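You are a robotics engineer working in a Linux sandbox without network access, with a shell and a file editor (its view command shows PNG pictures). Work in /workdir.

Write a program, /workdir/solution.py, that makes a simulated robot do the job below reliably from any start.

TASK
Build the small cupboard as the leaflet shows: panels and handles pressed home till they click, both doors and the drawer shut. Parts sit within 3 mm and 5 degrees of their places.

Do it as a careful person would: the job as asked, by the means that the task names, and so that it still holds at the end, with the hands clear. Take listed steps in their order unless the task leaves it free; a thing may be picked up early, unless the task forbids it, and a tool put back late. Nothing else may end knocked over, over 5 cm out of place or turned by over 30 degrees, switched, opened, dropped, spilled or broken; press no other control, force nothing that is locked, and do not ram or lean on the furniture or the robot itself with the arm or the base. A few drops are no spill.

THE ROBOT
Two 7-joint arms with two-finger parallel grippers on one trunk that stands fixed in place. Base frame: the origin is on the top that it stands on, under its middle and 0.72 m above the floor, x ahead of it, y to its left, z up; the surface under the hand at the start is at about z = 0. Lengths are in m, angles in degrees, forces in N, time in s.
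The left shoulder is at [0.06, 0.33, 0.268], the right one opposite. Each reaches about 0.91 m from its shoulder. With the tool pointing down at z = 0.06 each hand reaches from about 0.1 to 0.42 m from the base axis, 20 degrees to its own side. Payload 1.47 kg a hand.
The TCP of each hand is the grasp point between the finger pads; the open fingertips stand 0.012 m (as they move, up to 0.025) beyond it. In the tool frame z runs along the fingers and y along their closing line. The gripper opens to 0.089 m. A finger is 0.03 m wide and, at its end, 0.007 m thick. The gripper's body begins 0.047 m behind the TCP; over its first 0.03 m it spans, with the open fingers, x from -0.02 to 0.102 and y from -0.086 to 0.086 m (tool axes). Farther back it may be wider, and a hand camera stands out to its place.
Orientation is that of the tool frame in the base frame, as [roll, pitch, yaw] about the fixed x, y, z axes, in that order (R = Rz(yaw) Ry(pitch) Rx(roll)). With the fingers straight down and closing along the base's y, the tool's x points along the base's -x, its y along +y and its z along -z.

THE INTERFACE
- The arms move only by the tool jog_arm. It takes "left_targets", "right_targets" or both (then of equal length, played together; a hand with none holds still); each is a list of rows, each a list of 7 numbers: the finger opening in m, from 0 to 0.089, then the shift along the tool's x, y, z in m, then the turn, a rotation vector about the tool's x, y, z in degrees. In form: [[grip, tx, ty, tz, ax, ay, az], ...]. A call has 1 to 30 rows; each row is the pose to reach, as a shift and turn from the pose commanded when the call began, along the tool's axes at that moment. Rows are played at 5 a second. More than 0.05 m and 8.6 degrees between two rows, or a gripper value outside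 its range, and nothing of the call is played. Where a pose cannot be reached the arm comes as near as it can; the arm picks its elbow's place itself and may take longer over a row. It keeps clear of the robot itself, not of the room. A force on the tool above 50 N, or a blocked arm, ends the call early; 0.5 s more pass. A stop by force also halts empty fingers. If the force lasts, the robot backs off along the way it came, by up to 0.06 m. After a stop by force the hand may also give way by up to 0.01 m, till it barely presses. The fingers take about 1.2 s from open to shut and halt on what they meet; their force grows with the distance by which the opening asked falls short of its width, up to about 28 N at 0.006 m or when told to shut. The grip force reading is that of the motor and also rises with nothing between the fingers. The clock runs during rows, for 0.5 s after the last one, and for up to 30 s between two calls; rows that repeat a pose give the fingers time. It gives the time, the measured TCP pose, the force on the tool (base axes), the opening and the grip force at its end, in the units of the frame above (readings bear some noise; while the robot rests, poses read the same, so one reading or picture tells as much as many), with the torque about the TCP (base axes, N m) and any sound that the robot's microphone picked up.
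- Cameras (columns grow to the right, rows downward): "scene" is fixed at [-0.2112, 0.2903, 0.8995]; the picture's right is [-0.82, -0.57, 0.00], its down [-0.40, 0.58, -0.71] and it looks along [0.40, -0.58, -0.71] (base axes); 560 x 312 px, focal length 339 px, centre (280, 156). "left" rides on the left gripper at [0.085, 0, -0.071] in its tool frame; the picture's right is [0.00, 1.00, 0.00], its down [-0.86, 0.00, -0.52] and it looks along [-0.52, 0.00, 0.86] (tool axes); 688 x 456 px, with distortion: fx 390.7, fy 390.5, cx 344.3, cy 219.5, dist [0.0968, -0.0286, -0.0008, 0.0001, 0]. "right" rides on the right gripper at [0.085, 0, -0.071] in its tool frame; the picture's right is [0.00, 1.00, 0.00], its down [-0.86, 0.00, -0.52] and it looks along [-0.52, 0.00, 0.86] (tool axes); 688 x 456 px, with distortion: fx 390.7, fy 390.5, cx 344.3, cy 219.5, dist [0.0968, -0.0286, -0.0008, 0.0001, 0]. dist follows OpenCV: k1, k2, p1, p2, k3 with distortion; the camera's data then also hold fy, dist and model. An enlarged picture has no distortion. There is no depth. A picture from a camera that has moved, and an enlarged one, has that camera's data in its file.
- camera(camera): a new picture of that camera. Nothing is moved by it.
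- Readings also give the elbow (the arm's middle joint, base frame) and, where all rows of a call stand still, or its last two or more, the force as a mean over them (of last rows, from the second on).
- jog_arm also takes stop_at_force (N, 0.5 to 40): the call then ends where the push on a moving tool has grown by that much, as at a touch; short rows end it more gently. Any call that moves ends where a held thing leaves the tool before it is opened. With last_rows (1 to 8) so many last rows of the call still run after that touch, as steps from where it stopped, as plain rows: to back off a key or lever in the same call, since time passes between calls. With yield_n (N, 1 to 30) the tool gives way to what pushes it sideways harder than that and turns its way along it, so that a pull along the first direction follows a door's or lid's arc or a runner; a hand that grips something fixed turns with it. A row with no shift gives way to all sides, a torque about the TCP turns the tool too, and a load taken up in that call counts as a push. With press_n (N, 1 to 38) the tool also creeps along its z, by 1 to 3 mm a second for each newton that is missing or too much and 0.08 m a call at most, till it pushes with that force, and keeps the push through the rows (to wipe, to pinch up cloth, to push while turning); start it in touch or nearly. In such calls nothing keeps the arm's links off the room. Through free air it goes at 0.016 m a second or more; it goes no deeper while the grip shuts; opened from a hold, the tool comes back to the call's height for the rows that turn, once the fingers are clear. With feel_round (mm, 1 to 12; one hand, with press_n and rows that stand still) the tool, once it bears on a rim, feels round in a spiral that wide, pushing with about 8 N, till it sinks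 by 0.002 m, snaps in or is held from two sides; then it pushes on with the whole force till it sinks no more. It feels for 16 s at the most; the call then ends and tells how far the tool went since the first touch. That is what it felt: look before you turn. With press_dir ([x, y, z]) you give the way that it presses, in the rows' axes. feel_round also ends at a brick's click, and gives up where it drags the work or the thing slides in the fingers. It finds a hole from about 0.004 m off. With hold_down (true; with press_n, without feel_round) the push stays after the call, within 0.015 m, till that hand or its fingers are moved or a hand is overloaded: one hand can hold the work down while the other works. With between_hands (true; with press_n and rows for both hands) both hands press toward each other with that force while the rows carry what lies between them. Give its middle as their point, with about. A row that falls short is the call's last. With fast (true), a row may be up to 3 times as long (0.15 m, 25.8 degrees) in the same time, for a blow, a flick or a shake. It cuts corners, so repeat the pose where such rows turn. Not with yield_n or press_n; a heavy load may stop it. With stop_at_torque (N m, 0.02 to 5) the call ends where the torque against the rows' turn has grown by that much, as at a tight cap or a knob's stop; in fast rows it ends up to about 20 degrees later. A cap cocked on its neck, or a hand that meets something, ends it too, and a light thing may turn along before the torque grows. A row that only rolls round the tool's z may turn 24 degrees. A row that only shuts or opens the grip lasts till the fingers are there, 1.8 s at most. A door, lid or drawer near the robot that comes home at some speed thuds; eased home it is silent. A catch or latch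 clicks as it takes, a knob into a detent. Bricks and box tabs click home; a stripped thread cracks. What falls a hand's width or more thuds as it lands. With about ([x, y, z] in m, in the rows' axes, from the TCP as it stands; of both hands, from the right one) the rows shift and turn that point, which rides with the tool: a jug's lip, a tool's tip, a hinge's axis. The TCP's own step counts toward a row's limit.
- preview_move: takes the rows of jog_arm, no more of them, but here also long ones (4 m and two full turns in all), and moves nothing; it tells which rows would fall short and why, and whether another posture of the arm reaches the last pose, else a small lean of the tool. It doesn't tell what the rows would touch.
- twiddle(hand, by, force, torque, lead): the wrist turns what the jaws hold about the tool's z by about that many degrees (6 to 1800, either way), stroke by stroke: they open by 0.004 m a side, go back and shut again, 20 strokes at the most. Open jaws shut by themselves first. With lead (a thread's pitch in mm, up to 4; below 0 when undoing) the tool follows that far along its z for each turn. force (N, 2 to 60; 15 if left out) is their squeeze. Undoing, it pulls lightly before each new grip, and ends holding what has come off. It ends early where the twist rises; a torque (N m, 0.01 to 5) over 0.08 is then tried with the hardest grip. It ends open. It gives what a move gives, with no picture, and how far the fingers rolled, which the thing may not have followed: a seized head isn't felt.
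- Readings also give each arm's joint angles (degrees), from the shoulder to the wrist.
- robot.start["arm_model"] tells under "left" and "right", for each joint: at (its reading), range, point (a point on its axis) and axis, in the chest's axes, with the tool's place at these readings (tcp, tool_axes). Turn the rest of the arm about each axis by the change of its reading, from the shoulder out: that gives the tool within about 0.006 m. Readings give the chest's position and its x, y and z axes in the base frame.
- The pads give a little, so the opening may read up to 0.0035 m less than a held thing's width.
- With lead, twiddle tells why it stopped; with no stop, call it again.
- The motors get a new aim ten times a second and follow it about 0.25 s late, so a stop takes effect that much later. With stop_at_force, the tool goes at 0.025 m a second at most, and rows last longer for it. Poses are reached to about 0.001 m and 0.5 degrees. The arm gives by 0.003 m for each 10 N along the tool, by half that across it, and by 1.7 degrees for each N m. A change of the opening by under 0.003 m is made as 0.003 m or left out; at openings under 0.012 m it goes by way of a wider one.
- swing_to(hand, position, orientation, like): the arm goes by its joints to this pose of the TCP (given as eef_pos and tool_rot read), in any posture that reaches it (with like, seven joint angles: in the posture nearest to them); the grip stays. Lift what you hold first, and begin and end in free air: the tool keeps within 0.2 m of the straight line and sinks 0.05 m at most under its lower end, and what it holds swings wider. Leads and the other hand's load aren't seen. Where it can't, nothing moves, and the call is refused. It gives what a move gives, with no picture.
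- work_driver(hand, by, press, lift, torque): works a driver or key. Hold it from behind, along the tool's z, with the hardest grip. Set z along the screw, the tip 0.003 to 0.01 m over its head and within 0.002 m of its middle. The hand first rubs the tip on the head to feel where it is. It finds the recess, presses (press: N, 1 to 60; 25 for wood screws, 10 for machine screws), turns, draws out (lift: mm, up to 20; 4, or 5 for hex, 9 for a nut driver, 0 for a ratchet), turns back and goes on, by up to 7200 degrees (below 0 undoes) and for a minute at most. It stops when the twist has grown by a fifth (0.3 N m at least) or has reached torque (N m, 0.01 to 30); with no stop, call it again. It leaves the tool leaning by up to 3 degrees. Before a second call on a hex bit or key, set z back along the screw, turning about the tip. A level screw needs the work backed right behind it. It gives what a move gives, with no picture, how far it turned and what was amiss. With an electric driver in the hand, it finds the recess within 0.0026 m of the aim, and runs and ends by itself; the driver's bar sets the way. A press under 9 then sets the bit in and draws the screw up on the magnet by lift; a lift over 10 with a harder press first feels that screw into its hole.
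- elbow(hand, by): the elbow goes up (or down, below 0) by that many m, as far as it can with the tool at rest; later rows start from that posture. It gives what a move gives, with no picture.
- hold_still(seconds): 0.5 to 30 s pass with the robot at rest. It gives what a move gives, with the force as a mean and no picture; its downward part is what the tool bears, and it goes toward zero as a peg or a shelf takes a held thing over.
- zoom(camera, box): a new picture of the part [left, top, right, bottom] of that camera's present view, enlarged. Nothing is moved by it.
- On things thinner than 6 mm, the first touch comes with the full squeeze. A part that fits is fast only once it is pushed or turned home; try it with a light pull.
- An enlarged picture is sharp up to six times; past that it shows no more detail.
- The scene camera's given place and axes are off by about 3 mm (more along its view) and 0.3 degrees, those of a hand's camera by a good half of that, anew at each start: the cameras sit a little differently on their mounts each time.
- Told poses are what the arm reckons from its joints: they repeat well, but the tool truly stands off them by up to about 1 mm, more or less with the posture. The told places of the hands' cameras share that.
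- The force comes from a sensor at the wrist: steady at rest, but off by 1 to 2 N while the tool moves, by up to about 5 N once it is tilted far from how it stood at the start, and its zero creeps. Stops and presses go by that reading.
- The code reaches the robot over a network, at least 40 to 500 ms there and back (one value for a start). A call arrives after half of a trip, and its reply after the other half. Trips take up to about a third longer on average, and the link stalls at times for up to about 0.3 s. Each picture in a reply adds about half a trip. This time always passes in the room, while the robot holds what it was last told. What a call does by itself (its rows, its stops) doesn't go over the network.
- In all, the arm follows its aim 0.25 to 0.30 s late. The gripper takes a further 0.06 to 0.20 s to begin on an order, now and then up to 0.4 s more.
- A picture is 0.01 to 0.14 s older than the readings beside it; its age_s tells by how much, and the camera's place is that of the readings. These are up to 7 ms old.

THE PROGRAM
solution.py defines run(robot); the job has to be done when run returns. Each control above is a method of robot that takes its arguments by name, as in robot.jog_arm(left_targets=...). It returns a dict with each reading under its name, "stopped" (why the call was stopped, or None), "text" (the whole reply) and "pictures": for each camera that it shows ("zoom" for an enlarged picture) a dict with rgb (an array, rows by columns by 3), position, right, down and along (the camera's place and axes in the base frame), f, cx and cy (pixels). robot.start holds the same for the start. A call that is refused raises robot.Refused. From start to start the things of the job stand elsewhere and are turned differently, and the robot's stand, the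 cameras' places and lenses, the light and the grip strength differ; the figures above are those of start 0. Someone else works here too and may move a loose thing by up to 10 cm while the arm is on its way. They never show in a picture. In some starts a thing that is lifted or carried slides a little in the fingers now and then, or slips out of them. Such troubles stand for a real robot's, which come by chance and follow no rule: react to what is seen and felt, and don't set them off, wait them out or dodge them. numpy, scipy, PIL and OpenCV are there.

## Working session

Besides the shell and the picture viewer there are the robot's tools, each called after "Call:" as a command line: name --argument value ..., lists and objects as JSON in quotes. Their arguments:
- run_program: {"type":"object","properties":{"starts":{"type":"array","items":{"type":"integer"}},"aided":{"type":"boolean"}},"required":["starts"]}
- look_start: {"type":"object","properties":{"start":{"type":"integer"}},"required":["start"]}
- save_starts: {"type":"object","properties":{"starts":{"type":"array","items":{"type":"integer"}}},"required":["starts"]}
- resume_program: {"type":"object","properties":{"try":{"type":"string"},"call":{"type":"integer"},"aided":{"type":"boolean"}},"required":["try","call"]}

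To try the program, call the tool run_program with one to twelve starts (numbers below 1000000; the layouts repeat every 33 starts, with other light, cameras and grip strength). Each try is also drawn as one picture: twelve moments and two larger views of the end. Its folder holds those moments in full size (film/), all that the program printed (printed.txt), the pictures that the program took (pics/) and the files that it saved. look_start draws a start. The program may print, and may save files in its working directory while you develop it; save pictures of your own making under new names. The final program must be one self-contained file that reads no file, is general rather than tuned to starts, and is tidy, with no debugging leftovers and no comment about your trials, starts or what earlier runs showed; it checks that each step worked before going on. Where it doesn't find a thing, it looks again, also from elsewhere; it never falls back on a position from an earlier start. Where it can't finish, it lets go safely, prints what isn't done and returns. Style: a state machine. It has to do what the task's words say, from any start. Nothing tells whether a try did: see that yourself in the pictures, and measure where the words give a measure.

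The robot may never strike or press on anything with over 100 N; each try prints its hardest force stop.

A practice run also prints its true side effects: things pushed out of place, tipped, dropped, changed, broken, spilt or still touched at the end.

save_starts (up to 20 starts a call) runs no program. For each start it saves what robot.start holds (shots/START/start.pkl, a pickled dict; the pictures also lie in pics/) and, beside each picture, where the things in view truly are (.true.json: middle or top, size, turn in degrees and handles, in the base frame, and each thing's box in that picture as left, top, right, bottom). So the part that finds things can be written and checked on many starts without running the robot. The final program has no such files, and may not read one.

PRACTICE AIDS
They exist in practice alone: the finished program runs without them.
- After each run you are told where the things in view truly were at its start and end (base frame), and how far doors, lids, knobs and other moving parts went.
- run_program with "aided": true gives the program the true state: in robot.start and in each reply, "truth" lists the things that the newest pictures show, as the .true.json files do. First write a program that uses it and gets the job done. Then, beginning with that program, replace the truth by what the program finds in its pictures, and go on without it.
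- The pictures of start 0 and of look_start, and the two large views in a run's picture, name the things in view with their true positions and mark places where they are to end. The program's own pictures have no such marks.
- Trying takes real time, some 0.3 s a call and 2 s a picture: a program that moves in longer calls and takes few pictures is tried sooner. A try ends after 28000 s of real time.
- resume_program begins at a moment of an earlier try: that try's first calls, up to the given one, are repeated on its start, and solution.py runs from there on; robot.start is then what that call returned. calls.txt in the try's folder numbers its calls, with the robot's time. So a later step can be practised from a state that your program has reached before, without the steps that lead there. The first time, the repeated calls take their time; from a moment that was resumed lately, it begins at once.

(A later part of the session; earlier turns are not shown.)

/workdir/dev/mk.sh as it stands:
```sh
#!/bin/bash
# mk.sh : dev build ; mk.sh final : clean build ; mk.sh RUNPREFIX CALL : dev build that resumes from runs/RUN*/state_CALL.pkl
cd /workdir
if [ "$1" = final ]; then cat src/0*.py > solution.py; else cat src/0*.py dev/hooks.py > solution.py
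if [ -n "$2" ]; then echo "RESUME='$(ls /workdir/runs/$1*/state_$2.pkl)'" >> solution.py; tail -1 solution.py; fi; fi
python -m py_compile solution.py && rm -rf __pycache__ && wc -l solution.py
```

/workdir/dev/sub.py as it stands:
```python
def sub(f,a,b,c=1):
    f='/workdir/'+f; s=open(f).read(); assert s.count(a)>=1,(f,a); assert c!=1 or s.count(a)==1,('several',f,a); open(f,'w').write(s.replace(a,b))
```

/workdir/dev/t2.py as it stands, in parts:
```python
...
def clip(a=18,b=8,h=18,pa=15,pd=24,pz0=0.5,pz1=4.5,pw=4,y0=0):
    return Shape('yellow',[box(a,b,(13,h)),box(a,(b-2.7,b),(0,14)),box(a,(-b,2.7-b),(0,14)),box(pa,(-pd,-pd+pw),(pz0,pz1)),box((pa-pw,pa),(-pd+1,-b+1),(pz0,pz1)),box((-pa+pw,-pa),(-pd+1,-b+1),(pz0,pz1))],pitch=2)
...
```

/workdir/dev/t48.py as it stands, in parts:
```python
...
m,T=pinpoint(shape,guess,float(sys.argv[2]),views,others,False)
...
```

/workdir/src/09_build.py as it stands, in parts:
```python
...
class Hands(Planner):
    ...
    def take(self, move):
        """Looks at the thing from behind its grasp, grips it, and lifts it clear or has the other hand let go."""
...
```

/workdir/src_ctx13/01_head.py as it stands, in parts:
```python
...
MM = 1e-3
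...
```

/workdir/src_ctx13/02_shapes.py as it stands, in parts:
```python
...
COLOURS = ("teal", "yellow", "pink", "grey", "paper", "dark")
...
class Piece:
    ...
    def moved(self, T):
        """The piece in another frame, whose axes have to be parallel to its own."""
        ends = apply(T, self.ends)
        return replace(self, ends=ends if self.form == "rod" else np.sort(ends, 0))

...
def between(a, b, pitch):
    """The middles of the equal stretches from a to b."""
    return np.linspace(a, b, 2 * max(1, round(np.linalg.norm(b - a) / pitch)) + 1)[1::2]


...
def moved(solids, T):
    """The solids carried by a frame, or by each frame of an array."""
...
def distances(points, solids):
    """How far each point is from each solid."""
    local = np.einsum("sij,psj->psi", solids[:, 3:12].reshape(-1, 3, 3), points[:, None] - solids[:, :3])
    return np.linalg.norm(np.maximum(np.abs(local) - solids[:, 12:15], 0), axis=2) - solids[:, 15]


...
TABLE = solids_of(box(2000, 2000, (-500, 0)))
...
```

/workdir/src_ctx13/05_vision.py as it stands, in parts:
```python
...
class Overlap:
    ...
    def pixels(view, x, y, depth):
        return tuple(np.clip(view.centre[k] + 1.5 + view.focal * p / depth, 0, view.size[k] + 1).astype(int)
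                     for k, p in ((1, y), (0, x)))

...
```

```bash
cd /workdir; sed -n 150,443p src/05_vision.py; cat dev/t48.py dev/sb.sh
```

```text
    before, peak, after = (change[rows, best + k] for k in (-1, 0, 1))
    offset = steps[best + 1] + 0.5 * (before - after) / np.minimum(before - 2 * peak + after, -1e-6)
    good = score[rows, best] > 0.02
    found = pixels + across * offset[:, None]
    return place[good], found[good], (across * scale[:, None])[good], len(index)


ON_TABLE = (1, 1, 0, 0, 0, 1)
FREE = (1, 1, 1, 1, 1, 1)
FINE = (4, 2, 1, 0.6)
WIDER = (12, 7, *FINE)
GOOD = 0.88
STRIDE = np.repeat([20 * MM, np.radians(10)], 3)


def fit(shape, pose, views, others, freedom=ON_TABLE, axes=None, reaches=FINE, start=None, calibrate=False):
    """Moves a shape until its outline lies on the edges in the pictures.

    `freedom` tells how far it may plausibly shift from the pose along and turn about `axes` (level ones
    through its middle, if none are given), 1 standing for 20 mm or 10 degrees. With `calibrate` the
    camera's mount is fitted as well. Gives the pose and the share of the outline that was found.
    """
    axes = frame(apply(pose, shape.middle)) if axes is None else axes
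    spread = STRIDE * freedom
    loose = np.flatnonzero(spread)
    mount = views[0].lens.mount
    mount_spread = np.repeat([1.5 * MM, np.radians(0.2)], 3)
    away = inverse(axes) @ (pose if start is None else start) @ inverse(pose) @ axes
    x = np.r_[away[:3, 3], rotation_vector(away)][loose] / spread[loose]
    x = np.r_[x, mount / mount_spread] if calibrate else x

    def placed(x):
        v = np.zeros(6)
        v[loose] = x[:len(loose)] * spread[loose]
        return axes @ twist(v) @ inverse(axes) @ pose

    def misses(x):
        T = placed(x)
        cameras = [v.told @ twist(x[-6:] * mount_spread) if calibrate else v.pose for v in views]
        return np.concatenate([np.sum((v.project(apply(T, place), camera) - found) * normal, 1)
                               for v, camera, (place, found, normal, _) in zip(views, cameras, edges)])

    def costs(x):
        m = misses(x) / tolerance
        return np.r_[np.sign(m) * np.sqrt(np.log1p(m * m)), 3 * x * min(1, 0.3 * MM / tolerance)]

    for reach in reaches:
        edges = [find_edges(v, shape, placed(x), reach * MM, others) for v in views]
        if sum(len(e[0]) for e in edges) < 8:
            return pose, 0.0
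        tolerance = max(0.4 * reach, 0.25) * MM
        x = x + least_squares(lambda change: costs(x + change), 0 * x, method="lm", max_nfev=25 * len(x),
                              xtol=1e-4, ftol=1e-5).x
        if calibrate:
            mount[:] = x[-6:] * mount_spread
    distance = np.linalg.norm(axes[:3, 3] - views[0].told[:3, 3])
    return placed(x), np.sum(np.abs(misses(x)) < max(reaches[-1] * MM, distance / 350)) / sum(e[3] for e in edges)


def agreement(shape, pose, views, others, plain=1.0):
    """How well the pictures show the shape's colours and dark holes where they should be, from -1 to 1.
    It is scaled by `plain` where only one of several colours would show."""
    seen = {}
    world, solids = apply(pose, shape.skin), np.vstack([moved(shape.solids, pose), others])
    for view in views:
        sight = unit(view.pose[:3, 3] - world)
        k = np.flatnonzero(view.shows(world) & (np.sum(sight @ pose[:3, :3] * shape.normal, 1) > 0.25))
        k = k[~hidden((world + sight * 0.5 * MM)[k], view.pose[:3, 3], solids, 0)]
        for colour in set(shape.skin_colour[k]):
            pixels = view.project(world[k[shape.skin_colour[k] == colour]])[None]
            if colour == "dark":
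                around = cv2.medianBlur(view.rgb[..., 1], 2 * int(9 * MM / view.grain(world[0])) + 3)
                ratio = view.sample(view.rgb[..., 1], pixels) / (view.sample(around, pixels) + 1.0)
                values = np.clip(8 * (0.75 - ratio), -1, 1)
            else:
                values = likeness(colour, view.sample(view.image, pixels))
            seen.setdefault(colour, []).extend(values[0])
    shares = [(np.mean(values), min(len(values), 12)) for values in seen.values()]
    scale = plain if len(seen) == 1 < len(set(shape.skin_colour)) else 1.0
    return scale * np.average([s for s, _ in shares], weights=[n for _, n in shares]) if seen else 0.0


class Overlap:
    """Tells for many poses at once how much of its colours a shape covers in the pictures. Other colours
    count against it, and what the known solids account for counts little."""

    def __init__(self, shape, views, known):
        area = np.cumsum(shape.area * (shape.skin_colour != "dark"))
        k = np.searchsorted(area, np.arange(400) * 0.618034 % 1 * area[-1], "right")
        self.points, self.normals = np.float32(shape.skin[k].T), np.float32(shape.normal[k].T)
        colours, self.layer = np.unique(shape.skin_colour[k], return_inverse=True)
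        self.views, self.maps = views, []
        for view in views:
            alike = np.array([likeness(colour, view.image) for colour in colours])
            for layer, colour in zip(alike, colours):
                theirs = known[np.isin(known[:, 16], [COLOURS.index(colour), COLOURS.index("paper")])]
                layer[view.cover(theirs, 1.5 * MM) & (layer > 0)] *= 0.2
            against = np.minimum(alike.max(0), 0) * np.where(view.cover(known), 0.3, 1)
            alike = np.where(alike > 0, alike, against) * ~view.blind
            self.maps.append(np.array([np.pad(cv2.blur(layer, (5, 5)), 1) for layer in alike]))

    @staticmethod
    def pixels(view, x, y, depth):
        return tuple(np.clip(view.centre[k] + 1.5 + view.focal * p / depth, 0, view.size[k] + 1).astype(int)
                     for k, p in ((1, y), (0, x)))

    def at(self, points):
        """How much the pictures speak for any of the colours at these points."""
        local = [apply(inverse(view.pose), points).T for view in self.views]
        return sum(maps.max(0)[self.pixels(view, x, y, np.maximum(z, 0.01))]
                   for view, maps, (x, y, z) in zip(self.views, self.maps, local))

    def __call__(self, poses):
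        total = 0
        for view, maps in zip(self.views, self.maps):
            local = np.float32(inverse(view.pose) @ poses)[:, :3]
            points = local[..., :3] @ self.points + local[..., 3:]
            depth = np.maximum(points[:, 2], 0.01)
            facing = np.maximum(-np.sum(local[..., :3] @ self.normals * points, 1), 0) / depth
            total += np.mean(facing * maps[(self.layer, *self.pixels(view, points[:, 0], points[:, 1], depth))], 1)
        return total


def posed(shape, middles, rotations):
    """The poses that put a shape's middle at these points, turned in these ways."""
    poses = np.tile(np.eye(4), (len(rotations), 1, 1))
    poses[:, :3, :3], poses[:, :3, 3] = rotations, middles - rotations @ shape.middle
    return poses


def hunt(shape, poses, overlap, freedom, axes=None, keep=3):
    """Shakes poses about above the table, ever more gently, and gives the few that end up with the best overlap."""
    random, R = np.random.default_rng(0), np.eye(3) if axes is None else axes[:3, :3]
    poses = np.array(poses)
    scores = overlap(poses)
    for scale in np.geomspace(1, 0.05, 14):
        best = np.argsort(-scores)[:max(keep, min(int(0.7 * len(poses)), 200))]
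        poses = poses[best]
        tries = np.repeat(poses, max(6, 120 // len(poses)), 0)
        steps = scale * STRIDE * freedom * random.normal(size=(len(tries), 6)) * (random.random((len(tries), 6)) < 0.6)
        spins = Rotation.from_rotvec(steps[:, 3:] @ R.T)
        middles = tries[:, :3] @ np.r_[shape.middle, 1]
        pivots = middles if axes is None else axes[:3, 3]
        middles = pivots + spins.apply(middles - pivots) + steps[:, :3] @ R.T
        tries = posed(shape, middles, spins.as_matrix() @ tries[:, :3, :3])
        tries[:, 2, 3] = np.maximum(tries[:, 2, 3], -3 * MM - np.min(tries[:, 2, :3] @ shape.extent.T, 1))
        tries = np.concatenate([poses[:, None], tries.reshape(len(poses), -1, 4, 4)], 1)
        results = overlap(tries.reshape(-1, 4, 4)).reshape(len(poses), -1)
        poses, scores = tries[np.arange(len(poses)), results.argmax(1)], results.max(1)
    return list(poses[np.argsort(-scores)[:keep]])


def by_merit(pair):
    return pair[0]


def judged(shape, pose, views, others, *arguments):
    """A fitted pose and its merit, which is 1 where the outline and the colours match all over. Of two
    poses that look alike, the upright one is the likelier."""
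    pose, share = fit(shape, pose, views, others, *arguments)
    return (2 * share + agreement(shape, pose, views, others)) / 3 + 0.04 * min(pose[2, 2], 0), pose


def doubted(shape, merit, pose, others):
    """The merit of a loose part's pose, less what it floats or reaches into other things. The insert is hollow,
    what stands in it gives way and the leaflet is only roughly known, so these may be reached into."""
    colours = np.take(COLOURS, others[:, 16].astype(int))
    racked = distances(others[:, :3] * [1, 1, 0], others[colours == "grey"]).min(1, initial=1) < MM
    solids, hard = moved(shape.solids, pose), np.vstack([TABLE, others[~racked & (colours != "paper")]])
    sunk, afloat = -clearance(solids, hard), min(clearance(solids, np.vstack([TABLE, others])), 0.012)
    buried = distances(solids[:1, :3], hard).min() <= 0
    return merit - 25 * np.clip(max(sunk, afloat) - 4 * MM, 0, 0.02) - buried, pose


def locate(shape, guess, views, others, freedom=ON_TABLE, axes=None):
    """The merit and the pose of the best match of a shape that should be near the guess."""
    best = judged(shape, guess, views, others, freedom, axes)
    if best[0] < GOOD:
        rough = hunt(shape, [guess] * 8, Overlap(shape, views, others), freedom, axes)
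        for reaches, start in product((WIDER, FINE), (rough[0], guess, rough[-1])):
            merit, pose = judged(shape, guess, views, others, freedom, axes, reaches, start)
            best = (merit, pose) if merit > best[0] + 0.02 else best
            if best[0] > GOOD:
                break
    return best


def seek(shape, near, radius, views, others, upright=False):
    """The merit and the pose of the best match of a shape around a point, however it lies or leans."""
    random, best, known = np.random.default_rng(0), (-np.inf, frame(near)), grown(others, 3 * MM)
    turns = turn("z", np.arange(4) * 90)[:, :3, :3] if upright else Rotation.create_group("O").as_matrix()
    freedom = np.array(ON_TABLE if upright else FREE) * [*[min(1, np.ptp(shape.bounds) / 0.1)] * 3, 2, 2, 2]

    def promise(match):
        return match[0] - 0.1 * np.linalg.norm(apply(match[1], shape.middle) - near) / radius

    for _ in range(4):
        overlap = Overlap(shape, views, known)
        points = near + random.normal(size=(60000, 3)) * radius / 2
        points[:, 2] = shape.middle[2] if upright else 0.25 * random.random(len(points)) ** 3
        signs = np.maximum(overlap.at(points), 0) ** 3
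        if not signs.any():
            break
        spins = turn("z", random.uniform(0, 90, 2000))[:, :3, :3] @ random.choice(turns, 2000)
        places = random.choice(points, 2000, p=signs / signs.sum())
        rough = hunt(shape, posed(shape, places, spins), overlap, freedom)[0]
        twins = posed(shape, apply(rough, shape.middle), rough[:3, :3] @ turns)
        for start in hunt(shape, twins, overlap, 0.4 * freedom, keep=8):
            found = judged(shape, start, views, others, freedom, None, WIDER if upright else WIDER[1:])
            best = max(best, found if upright else doubted(shape, *found, others), key=promise)
        if best[0] > 0.75:
            break
        known = np.vstack([known, grown(moved(shape.solids, rough), 0.02)])
    return best


def pinpoint(shape, guess, radius, views, others, upright):
    """The better of the matches at a guess and around it. What stays upright has hardly turned far."""
    there = locate(shape, guess, views, others, ON_TABLE if upright else FREE)
    there = there if upright else doubted(shape, *there, others)
    elsewhere = seek(shape, apply(guess, shape.middle), radius, views, others, upright)
    return elsewhere if elsewhere[0] > there[0] + 0.1 * upright else there


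def lying(kind, near, views, others):
    """The merit and the pose of the best match of a part that lies level near a point, on the table or on a thing."""
    shape, starts = kind.shape, []
    overlap, freedom = Overlap(shape, views, others), np.array(ON_TABLE) * [0.5, 0.5, 0, 0, 0, 1.5]
    for rest, sector in product(kind.rests(0.03), range(0, 360, 60)):
        poses = [kind.laid(rest, near, sector + yaw) for yaw in (0, 20, 40)]
        poses += [settled(shape, shift(z=max(near[2], 0) + 0.01) @ pose, others) for pose in poses]
        starts += hunt(shape, poses, overlap, freedom, keep=1)
    likeliest = np.argsort(-overlap(np.array(starts)))[:20]
    return max((doubted(shape, *judged(shape, starts[k], views, others), others) for k in likeliest), key=by_merit)


def ground(low, high, cell):
    """A grid of points on the table."""
    x, y = np.meshgrid(*[np.arange(a, b + cell / 2, cell) for a, b in zip(low, high)])
    return np.dstack([x, y, 0 * x])


def evidence(views, colour, points, known=()):
    """How far the pictures speak for a colour at a grid of points, leaving out what the known solids cover."""
    total = weight = np.zeros(points.shape[:2], np.float32)
    for view in views:
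        usable = np.pad(~(view.blind | view.cover(known, 2 * MM))[1:-1, 1:-1], 1).astype(np.float32)
        pixels = view.project(points)
        counts = view.sample(usable, pixels)
        total, weight = total + counts * view.sample(likeness(colour, view.image), pixels), weight + counts
    return total / np.maximum(weight, 1)


def search(shape, rest, views, region, known=(), count=3):
    """The places within a convex region of the table where the colours in the pictures best match the
    shape as seen from above, each with its score."""
    solids = moved(shape.solids, rest)
    extent = apply(rest, shape.extent)
    middle, height = (extent.min(0) + extent.max(0)) / 2 * [1, 1, 0], extent[:, 2].max()
    radius = np.linalg.norm((extent - middle)[:, :2], axis=1).max()
    cell = np.clip(radius / 20, 2.5 * MM, 8 * MM)
    half = np.ones(2) * (int(radius / cell) + 5) * cell
    patch, table = ground(-half, half, cell), ground(region.min(0) - radius, region.max(0) + radius, cell)
    top, colours = np.zeros(patch.shape[:2]), np.full(patch.shape[:2], "", object)
    names = np.array([p.colour for p in shape.pieces if p.form != "hole"], object)
    for z in np.linspace(0, height, 25)[1:] - 0.5 * MM:
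        apart = distances((patch + middle + z * UP).reshape(-1, 3), solids).reshape(*top.shape, -1)
        inside = apart.min(2) < max(0.5 * MM, height / 100)
        top[inside], colours[inside] = np.ceil(z / height * 6) * height / 6, names[apart.argmin(2)][inside]
    seen = cache(lambda colour, z: evidence(views, colour, table + z * UP, known))
    layers, main = [], names[0]
    for colour in set(colours[top > 0]):
        share = (colours == colour) / (np.sum(colours == colour) + 30)
        layers += [(seen(colour, z), share * (top == z)) for z in set(top[colours == colour])]
    away = cv2.distanceTransform(np.uint8(top == 0), cv2.DIST_L2, 3)
    ring = (away > 1) & (away < 4)
    layers.append((-np.minimum(seen(main, 0.0), seen(main, np.median(top[top > 0]))), ring / ring.sum()))
    weight = sum(kernel.sum() for _, kernel in layers)
    yaws = np.arange(0, 360, 10 if radius < 0.06 else 5)
    scores = np.zeros((len(yaws), *table.shape[:2]), np.float32)
    for (k, yaw), (image, kernel) in product(enumerate(yaws), layers):
        spin = cv2.getRotationMatrix2D((len(patch) // 2,) * 2, -float(yaw), 1)
        scores[k] += cv2.filter2D(image, -1, cv2.warpAffine(np.float32(kernel / weight), spin, kernel.shape),
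                                  borderType=cv2.BORDER_CONSTANT)
    scores[:, np.max(np.insert(table[..., :2], 2, 1, axis=2) @ ConvexHull(region).equations.T, 2) > 0] = -1
    result = []
    for _ in range(count):
        k, i, j = np.unravel_index(np.argmax(scores), scores.shape)
        result.append((scores[k, i, j], flat(*table[i, j, :2], yaws[k]) @ frame(-middle) @ rest))
        near = np.linalg.norm(table - table[i, j], axis=2) < 0.6 * radius
        scores[np.abs(wrap(yaws - yaws[k]))[:, None, None] * near < 45 * near] = -1
    return result


exec(open('/workdir/dev/sbench.py').read().split("if __name__=='__main__' and len(sys.argv)>3")[0])
kind,guess,views,others,truth=case('/workdir/dev/searches/%s.pkl'%sys.argv[1]); shape=kind.shape; print(np.int32(guess[:3,3]*1000),truth)
_hunt=hunt; _doubted=doubted
def hunt(*a,**k):
    r=_hunt(*a,**k); print('hunt',len(a[1]),np.int32(apply(r[0],shape.middle)*1000),int(tilt_of(r[0])),'%.3f'%a[2](np.array(r[:1]))[0]); return r
def doubted(shape,m,T,o):
    r=_doubted(shape,m,T,o); print('   %.2f>%.2f'%(m,r[0]),np.int32(apply(T,shape.middle)*1000),int(tilt_of(T)),end=';'); return r
m,T=pinpoint(shape,guess,float(sys.argv[2]),views,others,False)
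ims=[]
for v in views:
    im=v.rgb[:,:,::-1].copy(); draw(v,shape,T,im=im,colour=(0,0,255)); ims.append(im)
sheet(ims,3,.6)
#!/bin/bash
# sb.sh STAGE [pattern]
export OMP_NUM_THREADS=1 OPENBLAS_NUM_THREADS=1; cd /workdir
python -W ignore dev/sbench.py $1 0 2 $2 > /tmp/sa.txt 2>&1 & python -W ignore dev/sbench.py $1 1 2 $2 > /tmp/sb.txt 2>&1; wait; sort -k2 /tmp/sa.txt /tmp/sb.txt > /tmp/s_$1.txt; grep -v "^ok" /tmp/s_$1.txt
```

```bash
cd /workdir && ls dev/searches | grep 038_338 | tr '\n' ' '; cat dev/sbench.py; time python dev/t48.py 038_338_108 0.25
```

```text
038_338_019.pkl 038_338_022.pkl 038_338_028.pkl 038_338_031.pkl 038_338_037.pkl 038_338_040.pkl 038_338_064.pkl 038_338_067.pkl 038_338_070.pkl 038_338_073.pkl 038_338_082.pkl 038_338_085.pkl 038_338_108.pkl 038_338_111.pkl 038_338_114.pkl 038_338_129.pkl 038_338_132.pkl 038_338_135.pkl 038_338_150.pkl 038_338_153.pkl 038_338_156.pkl 038_338_171.pkl 038_338_174.pkl 038_338_177.pkl 038_338_192.pkl 038_338_195.pkl 038_338_198.pkl # sbench.py STAGE PART NPARTS [pattern] : the search on logged pictures, against the truth
exec(open('/workdir/dev/lg.py').read().split("if __name__")[0])
import os
def case(f):
    d=pickle.load(open(f,'rb')); e=d['views'][0]; kind=KINDS.get(d['kind']); guess=e['fits'][0][2]
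    if d['kind'] in('cupboard','insert'): return None
    th=[(n,T) for n,T in e['things']]; k=min([i for i,(n,T) in enumerate(th) if n==d['kind']],key=lambda i:np.linalg.norm((th[i][1]-guess)[:2,3])); th.pop(k)
    others=np.vstack([MAST]+[moved((joined(cup(e)[1]) if n=='cupboard' else KINDS[n].shape).solids,T) for n,T in th])
    known=[apply(T,kind.shape.middle) for n,T in th if n==d['kind']]+[apply(cup(e)[0]@T,kind.shape.middle) for k,T in cup(e)[1] if k is kind]
    truth=[t for t in d['truth'] if all(np.linalg.norm(p-t['centre'])>.015 for p in known)]
    return kind,guess,[V(x) for x in d['views']],others,truth
if __name__=='__main__' and len(sys.argv)>3:
  stage=sys.argv[1]; fs=[f for f in sorted(glob.glob('/workdir/dev/searches/*%s*'%''.join(sys.argv[4:5]))) if pickle.load(open(f,'rb'))['stage']==stage]; ok=n=0; t0=time.time()
  for f in fs[int(sys.argv[2])::int(sys.argv[3])]:
    c=case(f)
    if c is None or not c[4]: continue
    kind,guess,views,others,truth=c; shape=kind.shape; t=time.time()
    if stage=='confirm' and min(np.linalg.norm(apply(guess,shape.middle)-x['centre']) for x in truth)>.05: truth=[]
    merit,pose=pinpoint(shape,guess,.25 if stage=='find' else .06,views,others,False)
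    if stage=='confirm': merit,pose=max((merit-.2/len(views),pose),lying(kind,apply(pose,shape.middle),views,others),key=by_merit)
    mid=apply(pose,shape.middle) if pose is not None else np.ones(3); x=min(truth,key=lambda x:np.linalg.norm(mid-x['centre']),default=None)
    if x is None: good=merit<.57; err=dt=0
    else:
        err=np.linalg.norm(mid-x['centre']); dt=abs(tilt_of(pose)-x['tilt']); good=(err<.03 and merit>.4) if stage=='find' else (err<.008 and dt<9 and merit>.57)
    n+=1; ok+=good
    print('%s %s %-15s q%.2f err%3.0f dt%3.0f %s %.0fs'%('ok ' if good else 'BAD',f.split('/')[-1][:-4],kind.name,merit,err*1000,dt,'' if x else 'absent',time.time()-t),flush=True)
  print('TOTAL',ok,n,'%.0fs'%(time.time()-t0))
[335 -78 206] [{'name': 'small cupboard top', 'centre': [0.283, -0.153, 0.09], 'size': [0.18, 0.12, 0.032], 'yaw': -123.0, 'tilt': 70, 'foot_top_z': [0.0, 0.18]}]
hunt 8 [304 -88  98] 15 0.277
   0.47>-1.03 [295 -95 135] 18;hunt 2000 [ 312 -103   57] 13 0.337
hunt 24 [ 311 -103   57] 13 0.337
   0.37>-0.13 [ 314 -114   60] 31;   0.34>-1.16 [ 314 -110   58] 142;   0.37>-0.13 [ 315 -113   63] 27;   0.35>-0.15 [312 -98  32] 156;   0.18>-1.32 [293 -97  61] 158;   0.11>-0.39 [306 -98  66] 80;   0.41>-0.09 [ 304 -103   75] 104;   0.20>-0.30 [ 320 -105   66] 93;hunt 2000 [331 -67 136] 164 0.215
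hunt 24 [331 -67 135] 164 0.215
   0.32>-0.18 [328 -60 137] 167;   0.33>-1.17 [334 -63 140] 12;   0.14>-0.36 [328 -63 139] 168;   0.13>-1.37 [330 -72 137] 16;   0.21>-0.29 [339 -50 116] 36;   0.57>0.07 [326 -53 122] 23;   0.57>0.07 [315 -42 109] 162;   0.20>-1.30 [313 -61 125] 165;hunt 2000 [318 -47  91] 21 0.203
hunt 24 [318 -47  91] 21 0.203
   0.17>-1.33 [379 -59 133] 71;   0.45>-0.05 [366 -58 115] 68;   0.45>-0.05 [317 -29  68] 144;   0.09>-0.41 [322 -52  88] 157;   0.19>-0.31 [319 -53  89] 18;   0.11>-0.39 [320 -61  90] 176;   0.26>-0.24 [314 -52  99] 158;   0.25>-0.25 [317 -59  90] 18;hunt 2000 [314 -50 101] 18 0.202
hunt 24 [314 -50 100] 19 0.202
   0.50>-0.00 [316 -49 104] 19;   0.12>-0.38 [313 -57  96] 14;   0.25>-0.25 [313 -48  84] 158;   0.28>-0.22 [318 -59 109] 17;   0.13>-0.37 [312 -56  83] 163;   0.34>-0.16 [319 -58  96] 159;   0.19>-0.31 [319 -61 106] 10;   0.27>-0.23 [316 -57  94] 170;
real	0m10.382s
user	0m10.592s
sys	0m0.220s
```

View /workdir/dev/m.png

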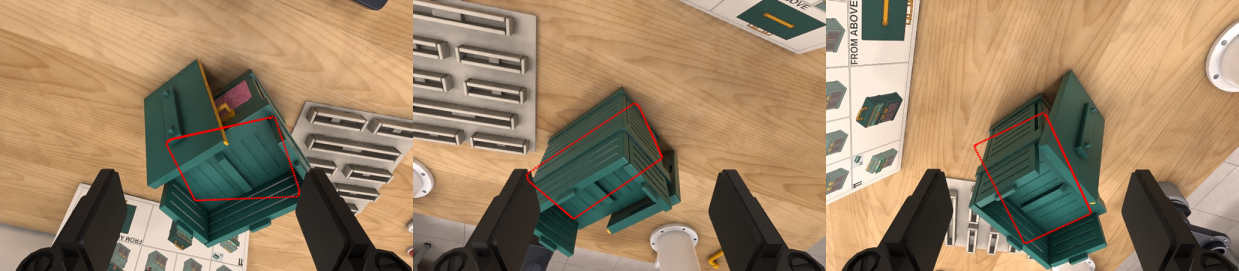

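```bash
cd /workdir && (time dev/sb.sh find) 2>&1 | tail -32; cp /tmp/s_find.txt /tmp/s_find_before.txt
```

```text
BAD 036_269_039 door handle     q0.33 err416 dt 84  5s
BAD 036_269_054 door handle     q0.51 err419 dt143  4s
BAD 036_280_160 drawer          q0.53 err894 dt 60  7s
BAD 038_330_060 door handle     q0.35 err1042 dt 66  10s
BAD 038_330_081 door handle     q0.37 err1075 dt159  14s
BAD 038_330_102 door handle     q0.36 err1075 dt158  12s
BAD 038_330_120 door handle     q0.45 err1043 dt151  8s
BAD 038_330_126 door handle     q0.50 err1050 dt 64  7s
BAD 038_330_141 door handle     q0.35 err1044 dt 68  12s
BAD 038_338_108 top             q0.07 err114 dt 46  8s
BAD 038_338_111 top             q0.41 err113 dt 91  10s
BAD 038_338_129 top             q0.12 err113 dt 46  9s
BAD 038_338_132 top             q0.33 err112 dt 90  10s
BAD 038_338_150 top             q0.07 err116 dt 36  7s
BAD 038_338_153 top             q0.43 err113 dt 88  8s
BAD 038_338_171 top             q-0.04 err102 dt 95  7s
BAD 038_338_174 top             q0.35 err113 dt 92  9s
BAD 038_338_192 top             q0.15 err109 dt 49  8s
BAD 038_338_195 top             q0.37 err112 dt 93  9s
BAD 038_342_068 drawer          q0.30 err547 dt 65  7s
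BAD 038_342_071 drawer          q0.44 err 96 dt144  12s
TOTAL 56 67 279s
TOTAL 63 73 315s

real	5m16.988s
user	9m27.090s
sys	0m5.858s
```

```bash
cd /workdir && python - <<'E'
exec(open('dev/sub.py').read())
sub('src/05_vision.py','''    count against it, and what the known solids account for counts little."""

    def __init__(self, shape, views, known):
''','''    count against it, and what the known solids account for counts little. So does reaching into the
    `filled` cells."""

    def __init__(self, shape, views, known, filled=None):
''')
sub('src/05_vision.py','''        self.views, self.maps = views, []
''','''        self.views, self.maps, self.filled = views, [], filled
''')
sub('src/05_vision.py','''            total += np.mean(facing * maps[(self.layer, *self.pixels(view, points[:, 0], points[:, 1], depth))], 1)
        return total
''','''            total += np.mean(facing * maps[(self.layer, *self.pixels(view, points[:, 0], points[:, 1], depth))], 1)
        if self.filled is not None:
            core = poses[:, :3, :3] @ (self.points - VOXEL * self.normals)[:, :100] + poses[:, :3, 3:]
            total -= 3 * self.filled[voxels(np.swapaxes(core, 1, 2))].mean(1)
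        return total
''')
sub('src/05_vision.py','''class Overlap:''','''VOXEL = 4 * MM
ROOM = np.array([[-0.3, -1.1, 0], [1.1, 0.9, 0.3]])


def voxels(points):
    """The numbers of the room's cells in which these points lie."""
    return tuple(np.moveaxis((np.clip(points, *ROOM) - ROOM[0]) // VOXEL, -1, 0).astype(int))


def filling(solids):
    """Which cells of the room lie within the solids."""
    filled = np.zeros(np.add(voxels(ROOM[1]), 1), bool)
    for solid in solids:
        inside = np.stack(np.meshgrid(*[between(-half, half, VOXEL / 1.3) for half in solid[12:15]]), -1)
        filled[voxels(solid[:3] + inside @ solid[3:12].reshape(3, 3))] = True
    return filled


def unyielding(solids):
    """The solids that a part cannot reach into. The insert is hollow, what stands in it gives way and the
    leaflet is only roughly known."""
    colours = np.take(COLOURS, solids[:, 16].astype(int))
    racked = distances(solids[:, :3] * [1, 1, 0], solids[colours == "grey"]).min(1, initial=1) < MM
    return solids[~racked & (colours != "paper")]


class Overlap:''')
s=open('src/05_vision.py').read()
a=s.index('''    """The merit of a loose part's pose, less'''); b=s.index('    sunk, afloat =')
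s=s[:a]+'''    """The merit of a loose part's pose, less what it floats or reaches into other things."""
    solids, hard = moved(shape.solids, pose), np.vstack([TABLE, unyielding(others)])
'''+s[b:]
open('src/05_vision.py','w').write(s)
sub('src/05_vision.py','''    def promise(match):''','''    filled = None if upright else filling(unyielding(others))

    def promise(match):''')
sub('src/05_vision.py','''2, 2, 2]

    filled''','''2, 2, 2]
    filled''')
sub('src/05_vision.py','''        overlap = Overlap(shape, views, known)
''','''        overlap = Overlap(shape, views, known, filled)
''')
E
time python dev/t48.py 038_338_108 0.25; (time dev/sb.sh find) 2>&1 | tail -32
```

```text
[335 -78 206] [{'name': 'small cupboard top', 'centre': [0.283, -0.153, 0.09], 'size': [0.18, 0.12, 0.032], 'yaw': -123.0, 'tilt': 70, 'foot_top_z': [0.0, 0.18]}]
hunt 8 [304 -88  98] 15 0.277
   0.47>-1.03 [295 -95 135] 18;hunt 2000 [ 291 -135   86] 109 0.326
hunt 24 [ 291 -135   86] 109 0.326
   0.89>0.80 [ 291 -136   83] 109;   0.90>0.90 [ 281 -150   89] 70;   0.45>0.35 [ 291 -137   83] 109;   0.06>-0.24 [ 280 -125   78] 114;   0.22>0.21 [ 278 -138   67] 105;   0.03>-1.47 [ 298 -107   61] 164;   0.21>-0.29 [ 284 -121   65] 4;   0.18>-0.32 [ 286 -131   72] 179;BAD 036_269_039 door handle     q0.34 err416 dt 83  7s
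BAD 036_269_054 door handle     q0.52 err415 dt143  5s
BAD 036_280_160 drawer          q0.79 err937 dt 21  4s
BAD 038_330_060 door handle     q0.34 err1048 dt 63  10s
BAD 038_330_081 door handle     q0.36 err1041 dt104  10s
BAD 038_330_102 door handle     q0.33 err1048 dt 62  10s
BAD 038_330_120 door handle     q0.43 err1052 dt 47  7s
BAD 038_330_126 door handle     q0.45 err1037 dt 73  7s
BAD 038_330_141 door handle     q0.36 err1044 dt 67  11s
BAD 038_342_068 drawer          q0.55 err237 dt131  7s
BAD 038_342_071 drawer          q0.52 err144 dt 24  7s
TOTAL 61 67 234s
TOTAL 68 73 249s

real	4m10.558s
user	7m45.053s
sys	0m4.717s
real	0m3.992s
user	0m4.110s
sys	0m0.140s
```

```bash
cd /workdir && python dev/t48.py 036_280_160 0.25 | head -3 | cut -c1-400; cp dev/m.png /tmp/a.png; python dev/t48.py 038_342_068 0.25 | head -1;  cp dev/m.png /tmp/b.png; python dev/t48.py 038_342_071 0.4 | head -1; python -c "
import cv2,numpy as np
I=[cv2.imread(f) for f in ('/tmp/a.png','/tmp/b.png','dev/m.png')]; w=max(x.shape[1] for x in I)
cv2.imwrite('dev/m.png',np.vstack([np.pad(x,((0,0),(0,w-x.shape[1]),(0,0))) for x in I]))"; (time dev/sb.sh confirm) 2>&1 | tail -22
```

```text
[550 -12   0] [{'name': 'small drawer', 'centre': [0.578, -0.545, 0.055], 'size': [0.174, 0.124, 0.054], 'yaw': 153.0, 'tilt': 122, 'foot_top_z': [-0.012, 0.122]}]
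hunt 8 [357  12  63] 19 -0.271
   -0.30>-0.30 [345   6  61] 18;hunt 2000 [338 309  66] 61 0.203
[341 -58 262] [{'name': 'small drawer', 'centre': [0.514, 0.369, 0.041], 'size': [0.174, 0.124, 0.054], 'yaw': 0.0, 'tilt': 18, 'foot_top_z': [-0.004, 0.086]}]
[341 -58 262] [{'name': 'small drawer', 'centre': [0.514, 0.369, 0.041], 'size': [0.174, 0.124, 0.054], 'yaw': 0.0, 'tilt': 18, 'foot_top_z': [-0.004, 0.086]}, {'name': 'small drawer', 'centre': [0.294, -0.074, 0.17], 'size': [0.174, 0.124, 0.054], 'yaw': 178.0, 'tilt': 0, 'foot_top_z': [0.143, 0.197]}]
BAD 036_267_035 door handle     q0.50 err 15 dt180  7s
BAD 036_269_033 door handle     q0.59 err  0 dt  0 absent 10s
BAD 038_342_074 drawer          q0.84 err  0 dt  0 absent 7s
TOTAL 64 66 489s
TOTAL 67 68 482s

real	8m10.940s
user	15m28.576s
sys	0m5.973s
```

View /workdir/dev/m.png

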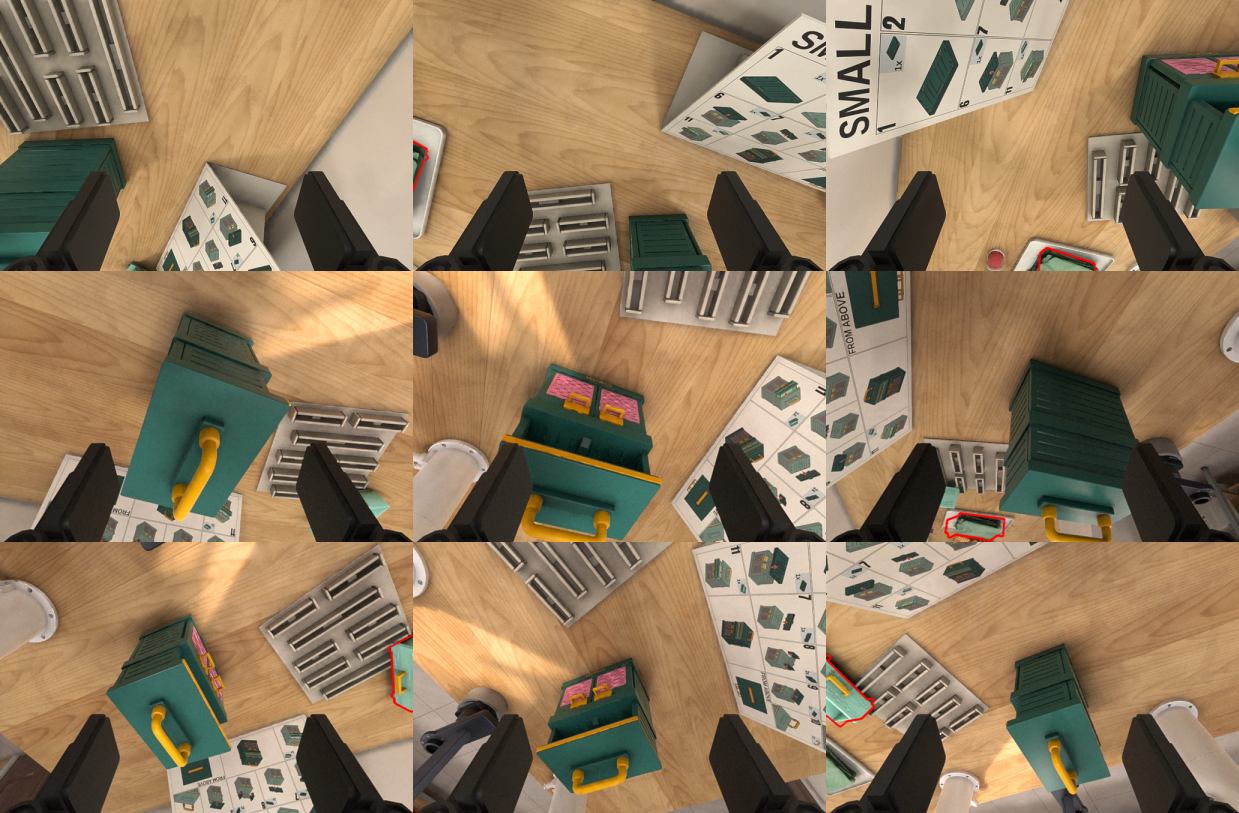

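```bash
cd /workdir; python dev/dry.py 13 22 2>&1 | tail -8; dev/mk.sh final; awk 'length>120' solution.py | wc -l; cp solution.py old/final_044.py
```

```text
13 L L L L L L10 L20>L L L R L L R10>L Lcup(51,0)>R10 F1(35,-48) z0.50 t97| left 0 calls 470 t1022 views 55 vias 4 slow 0.1 cpu 48
22 L L L L L R ? R L R R10 R L>R Rcup(51,0)>R F2(45,-19) z0.44 t97| left 0 calls 428 t919 views 52 vias 9 slow 0.2 cpu 29 
      NODOORPOKE
2580 solution.py
0
```

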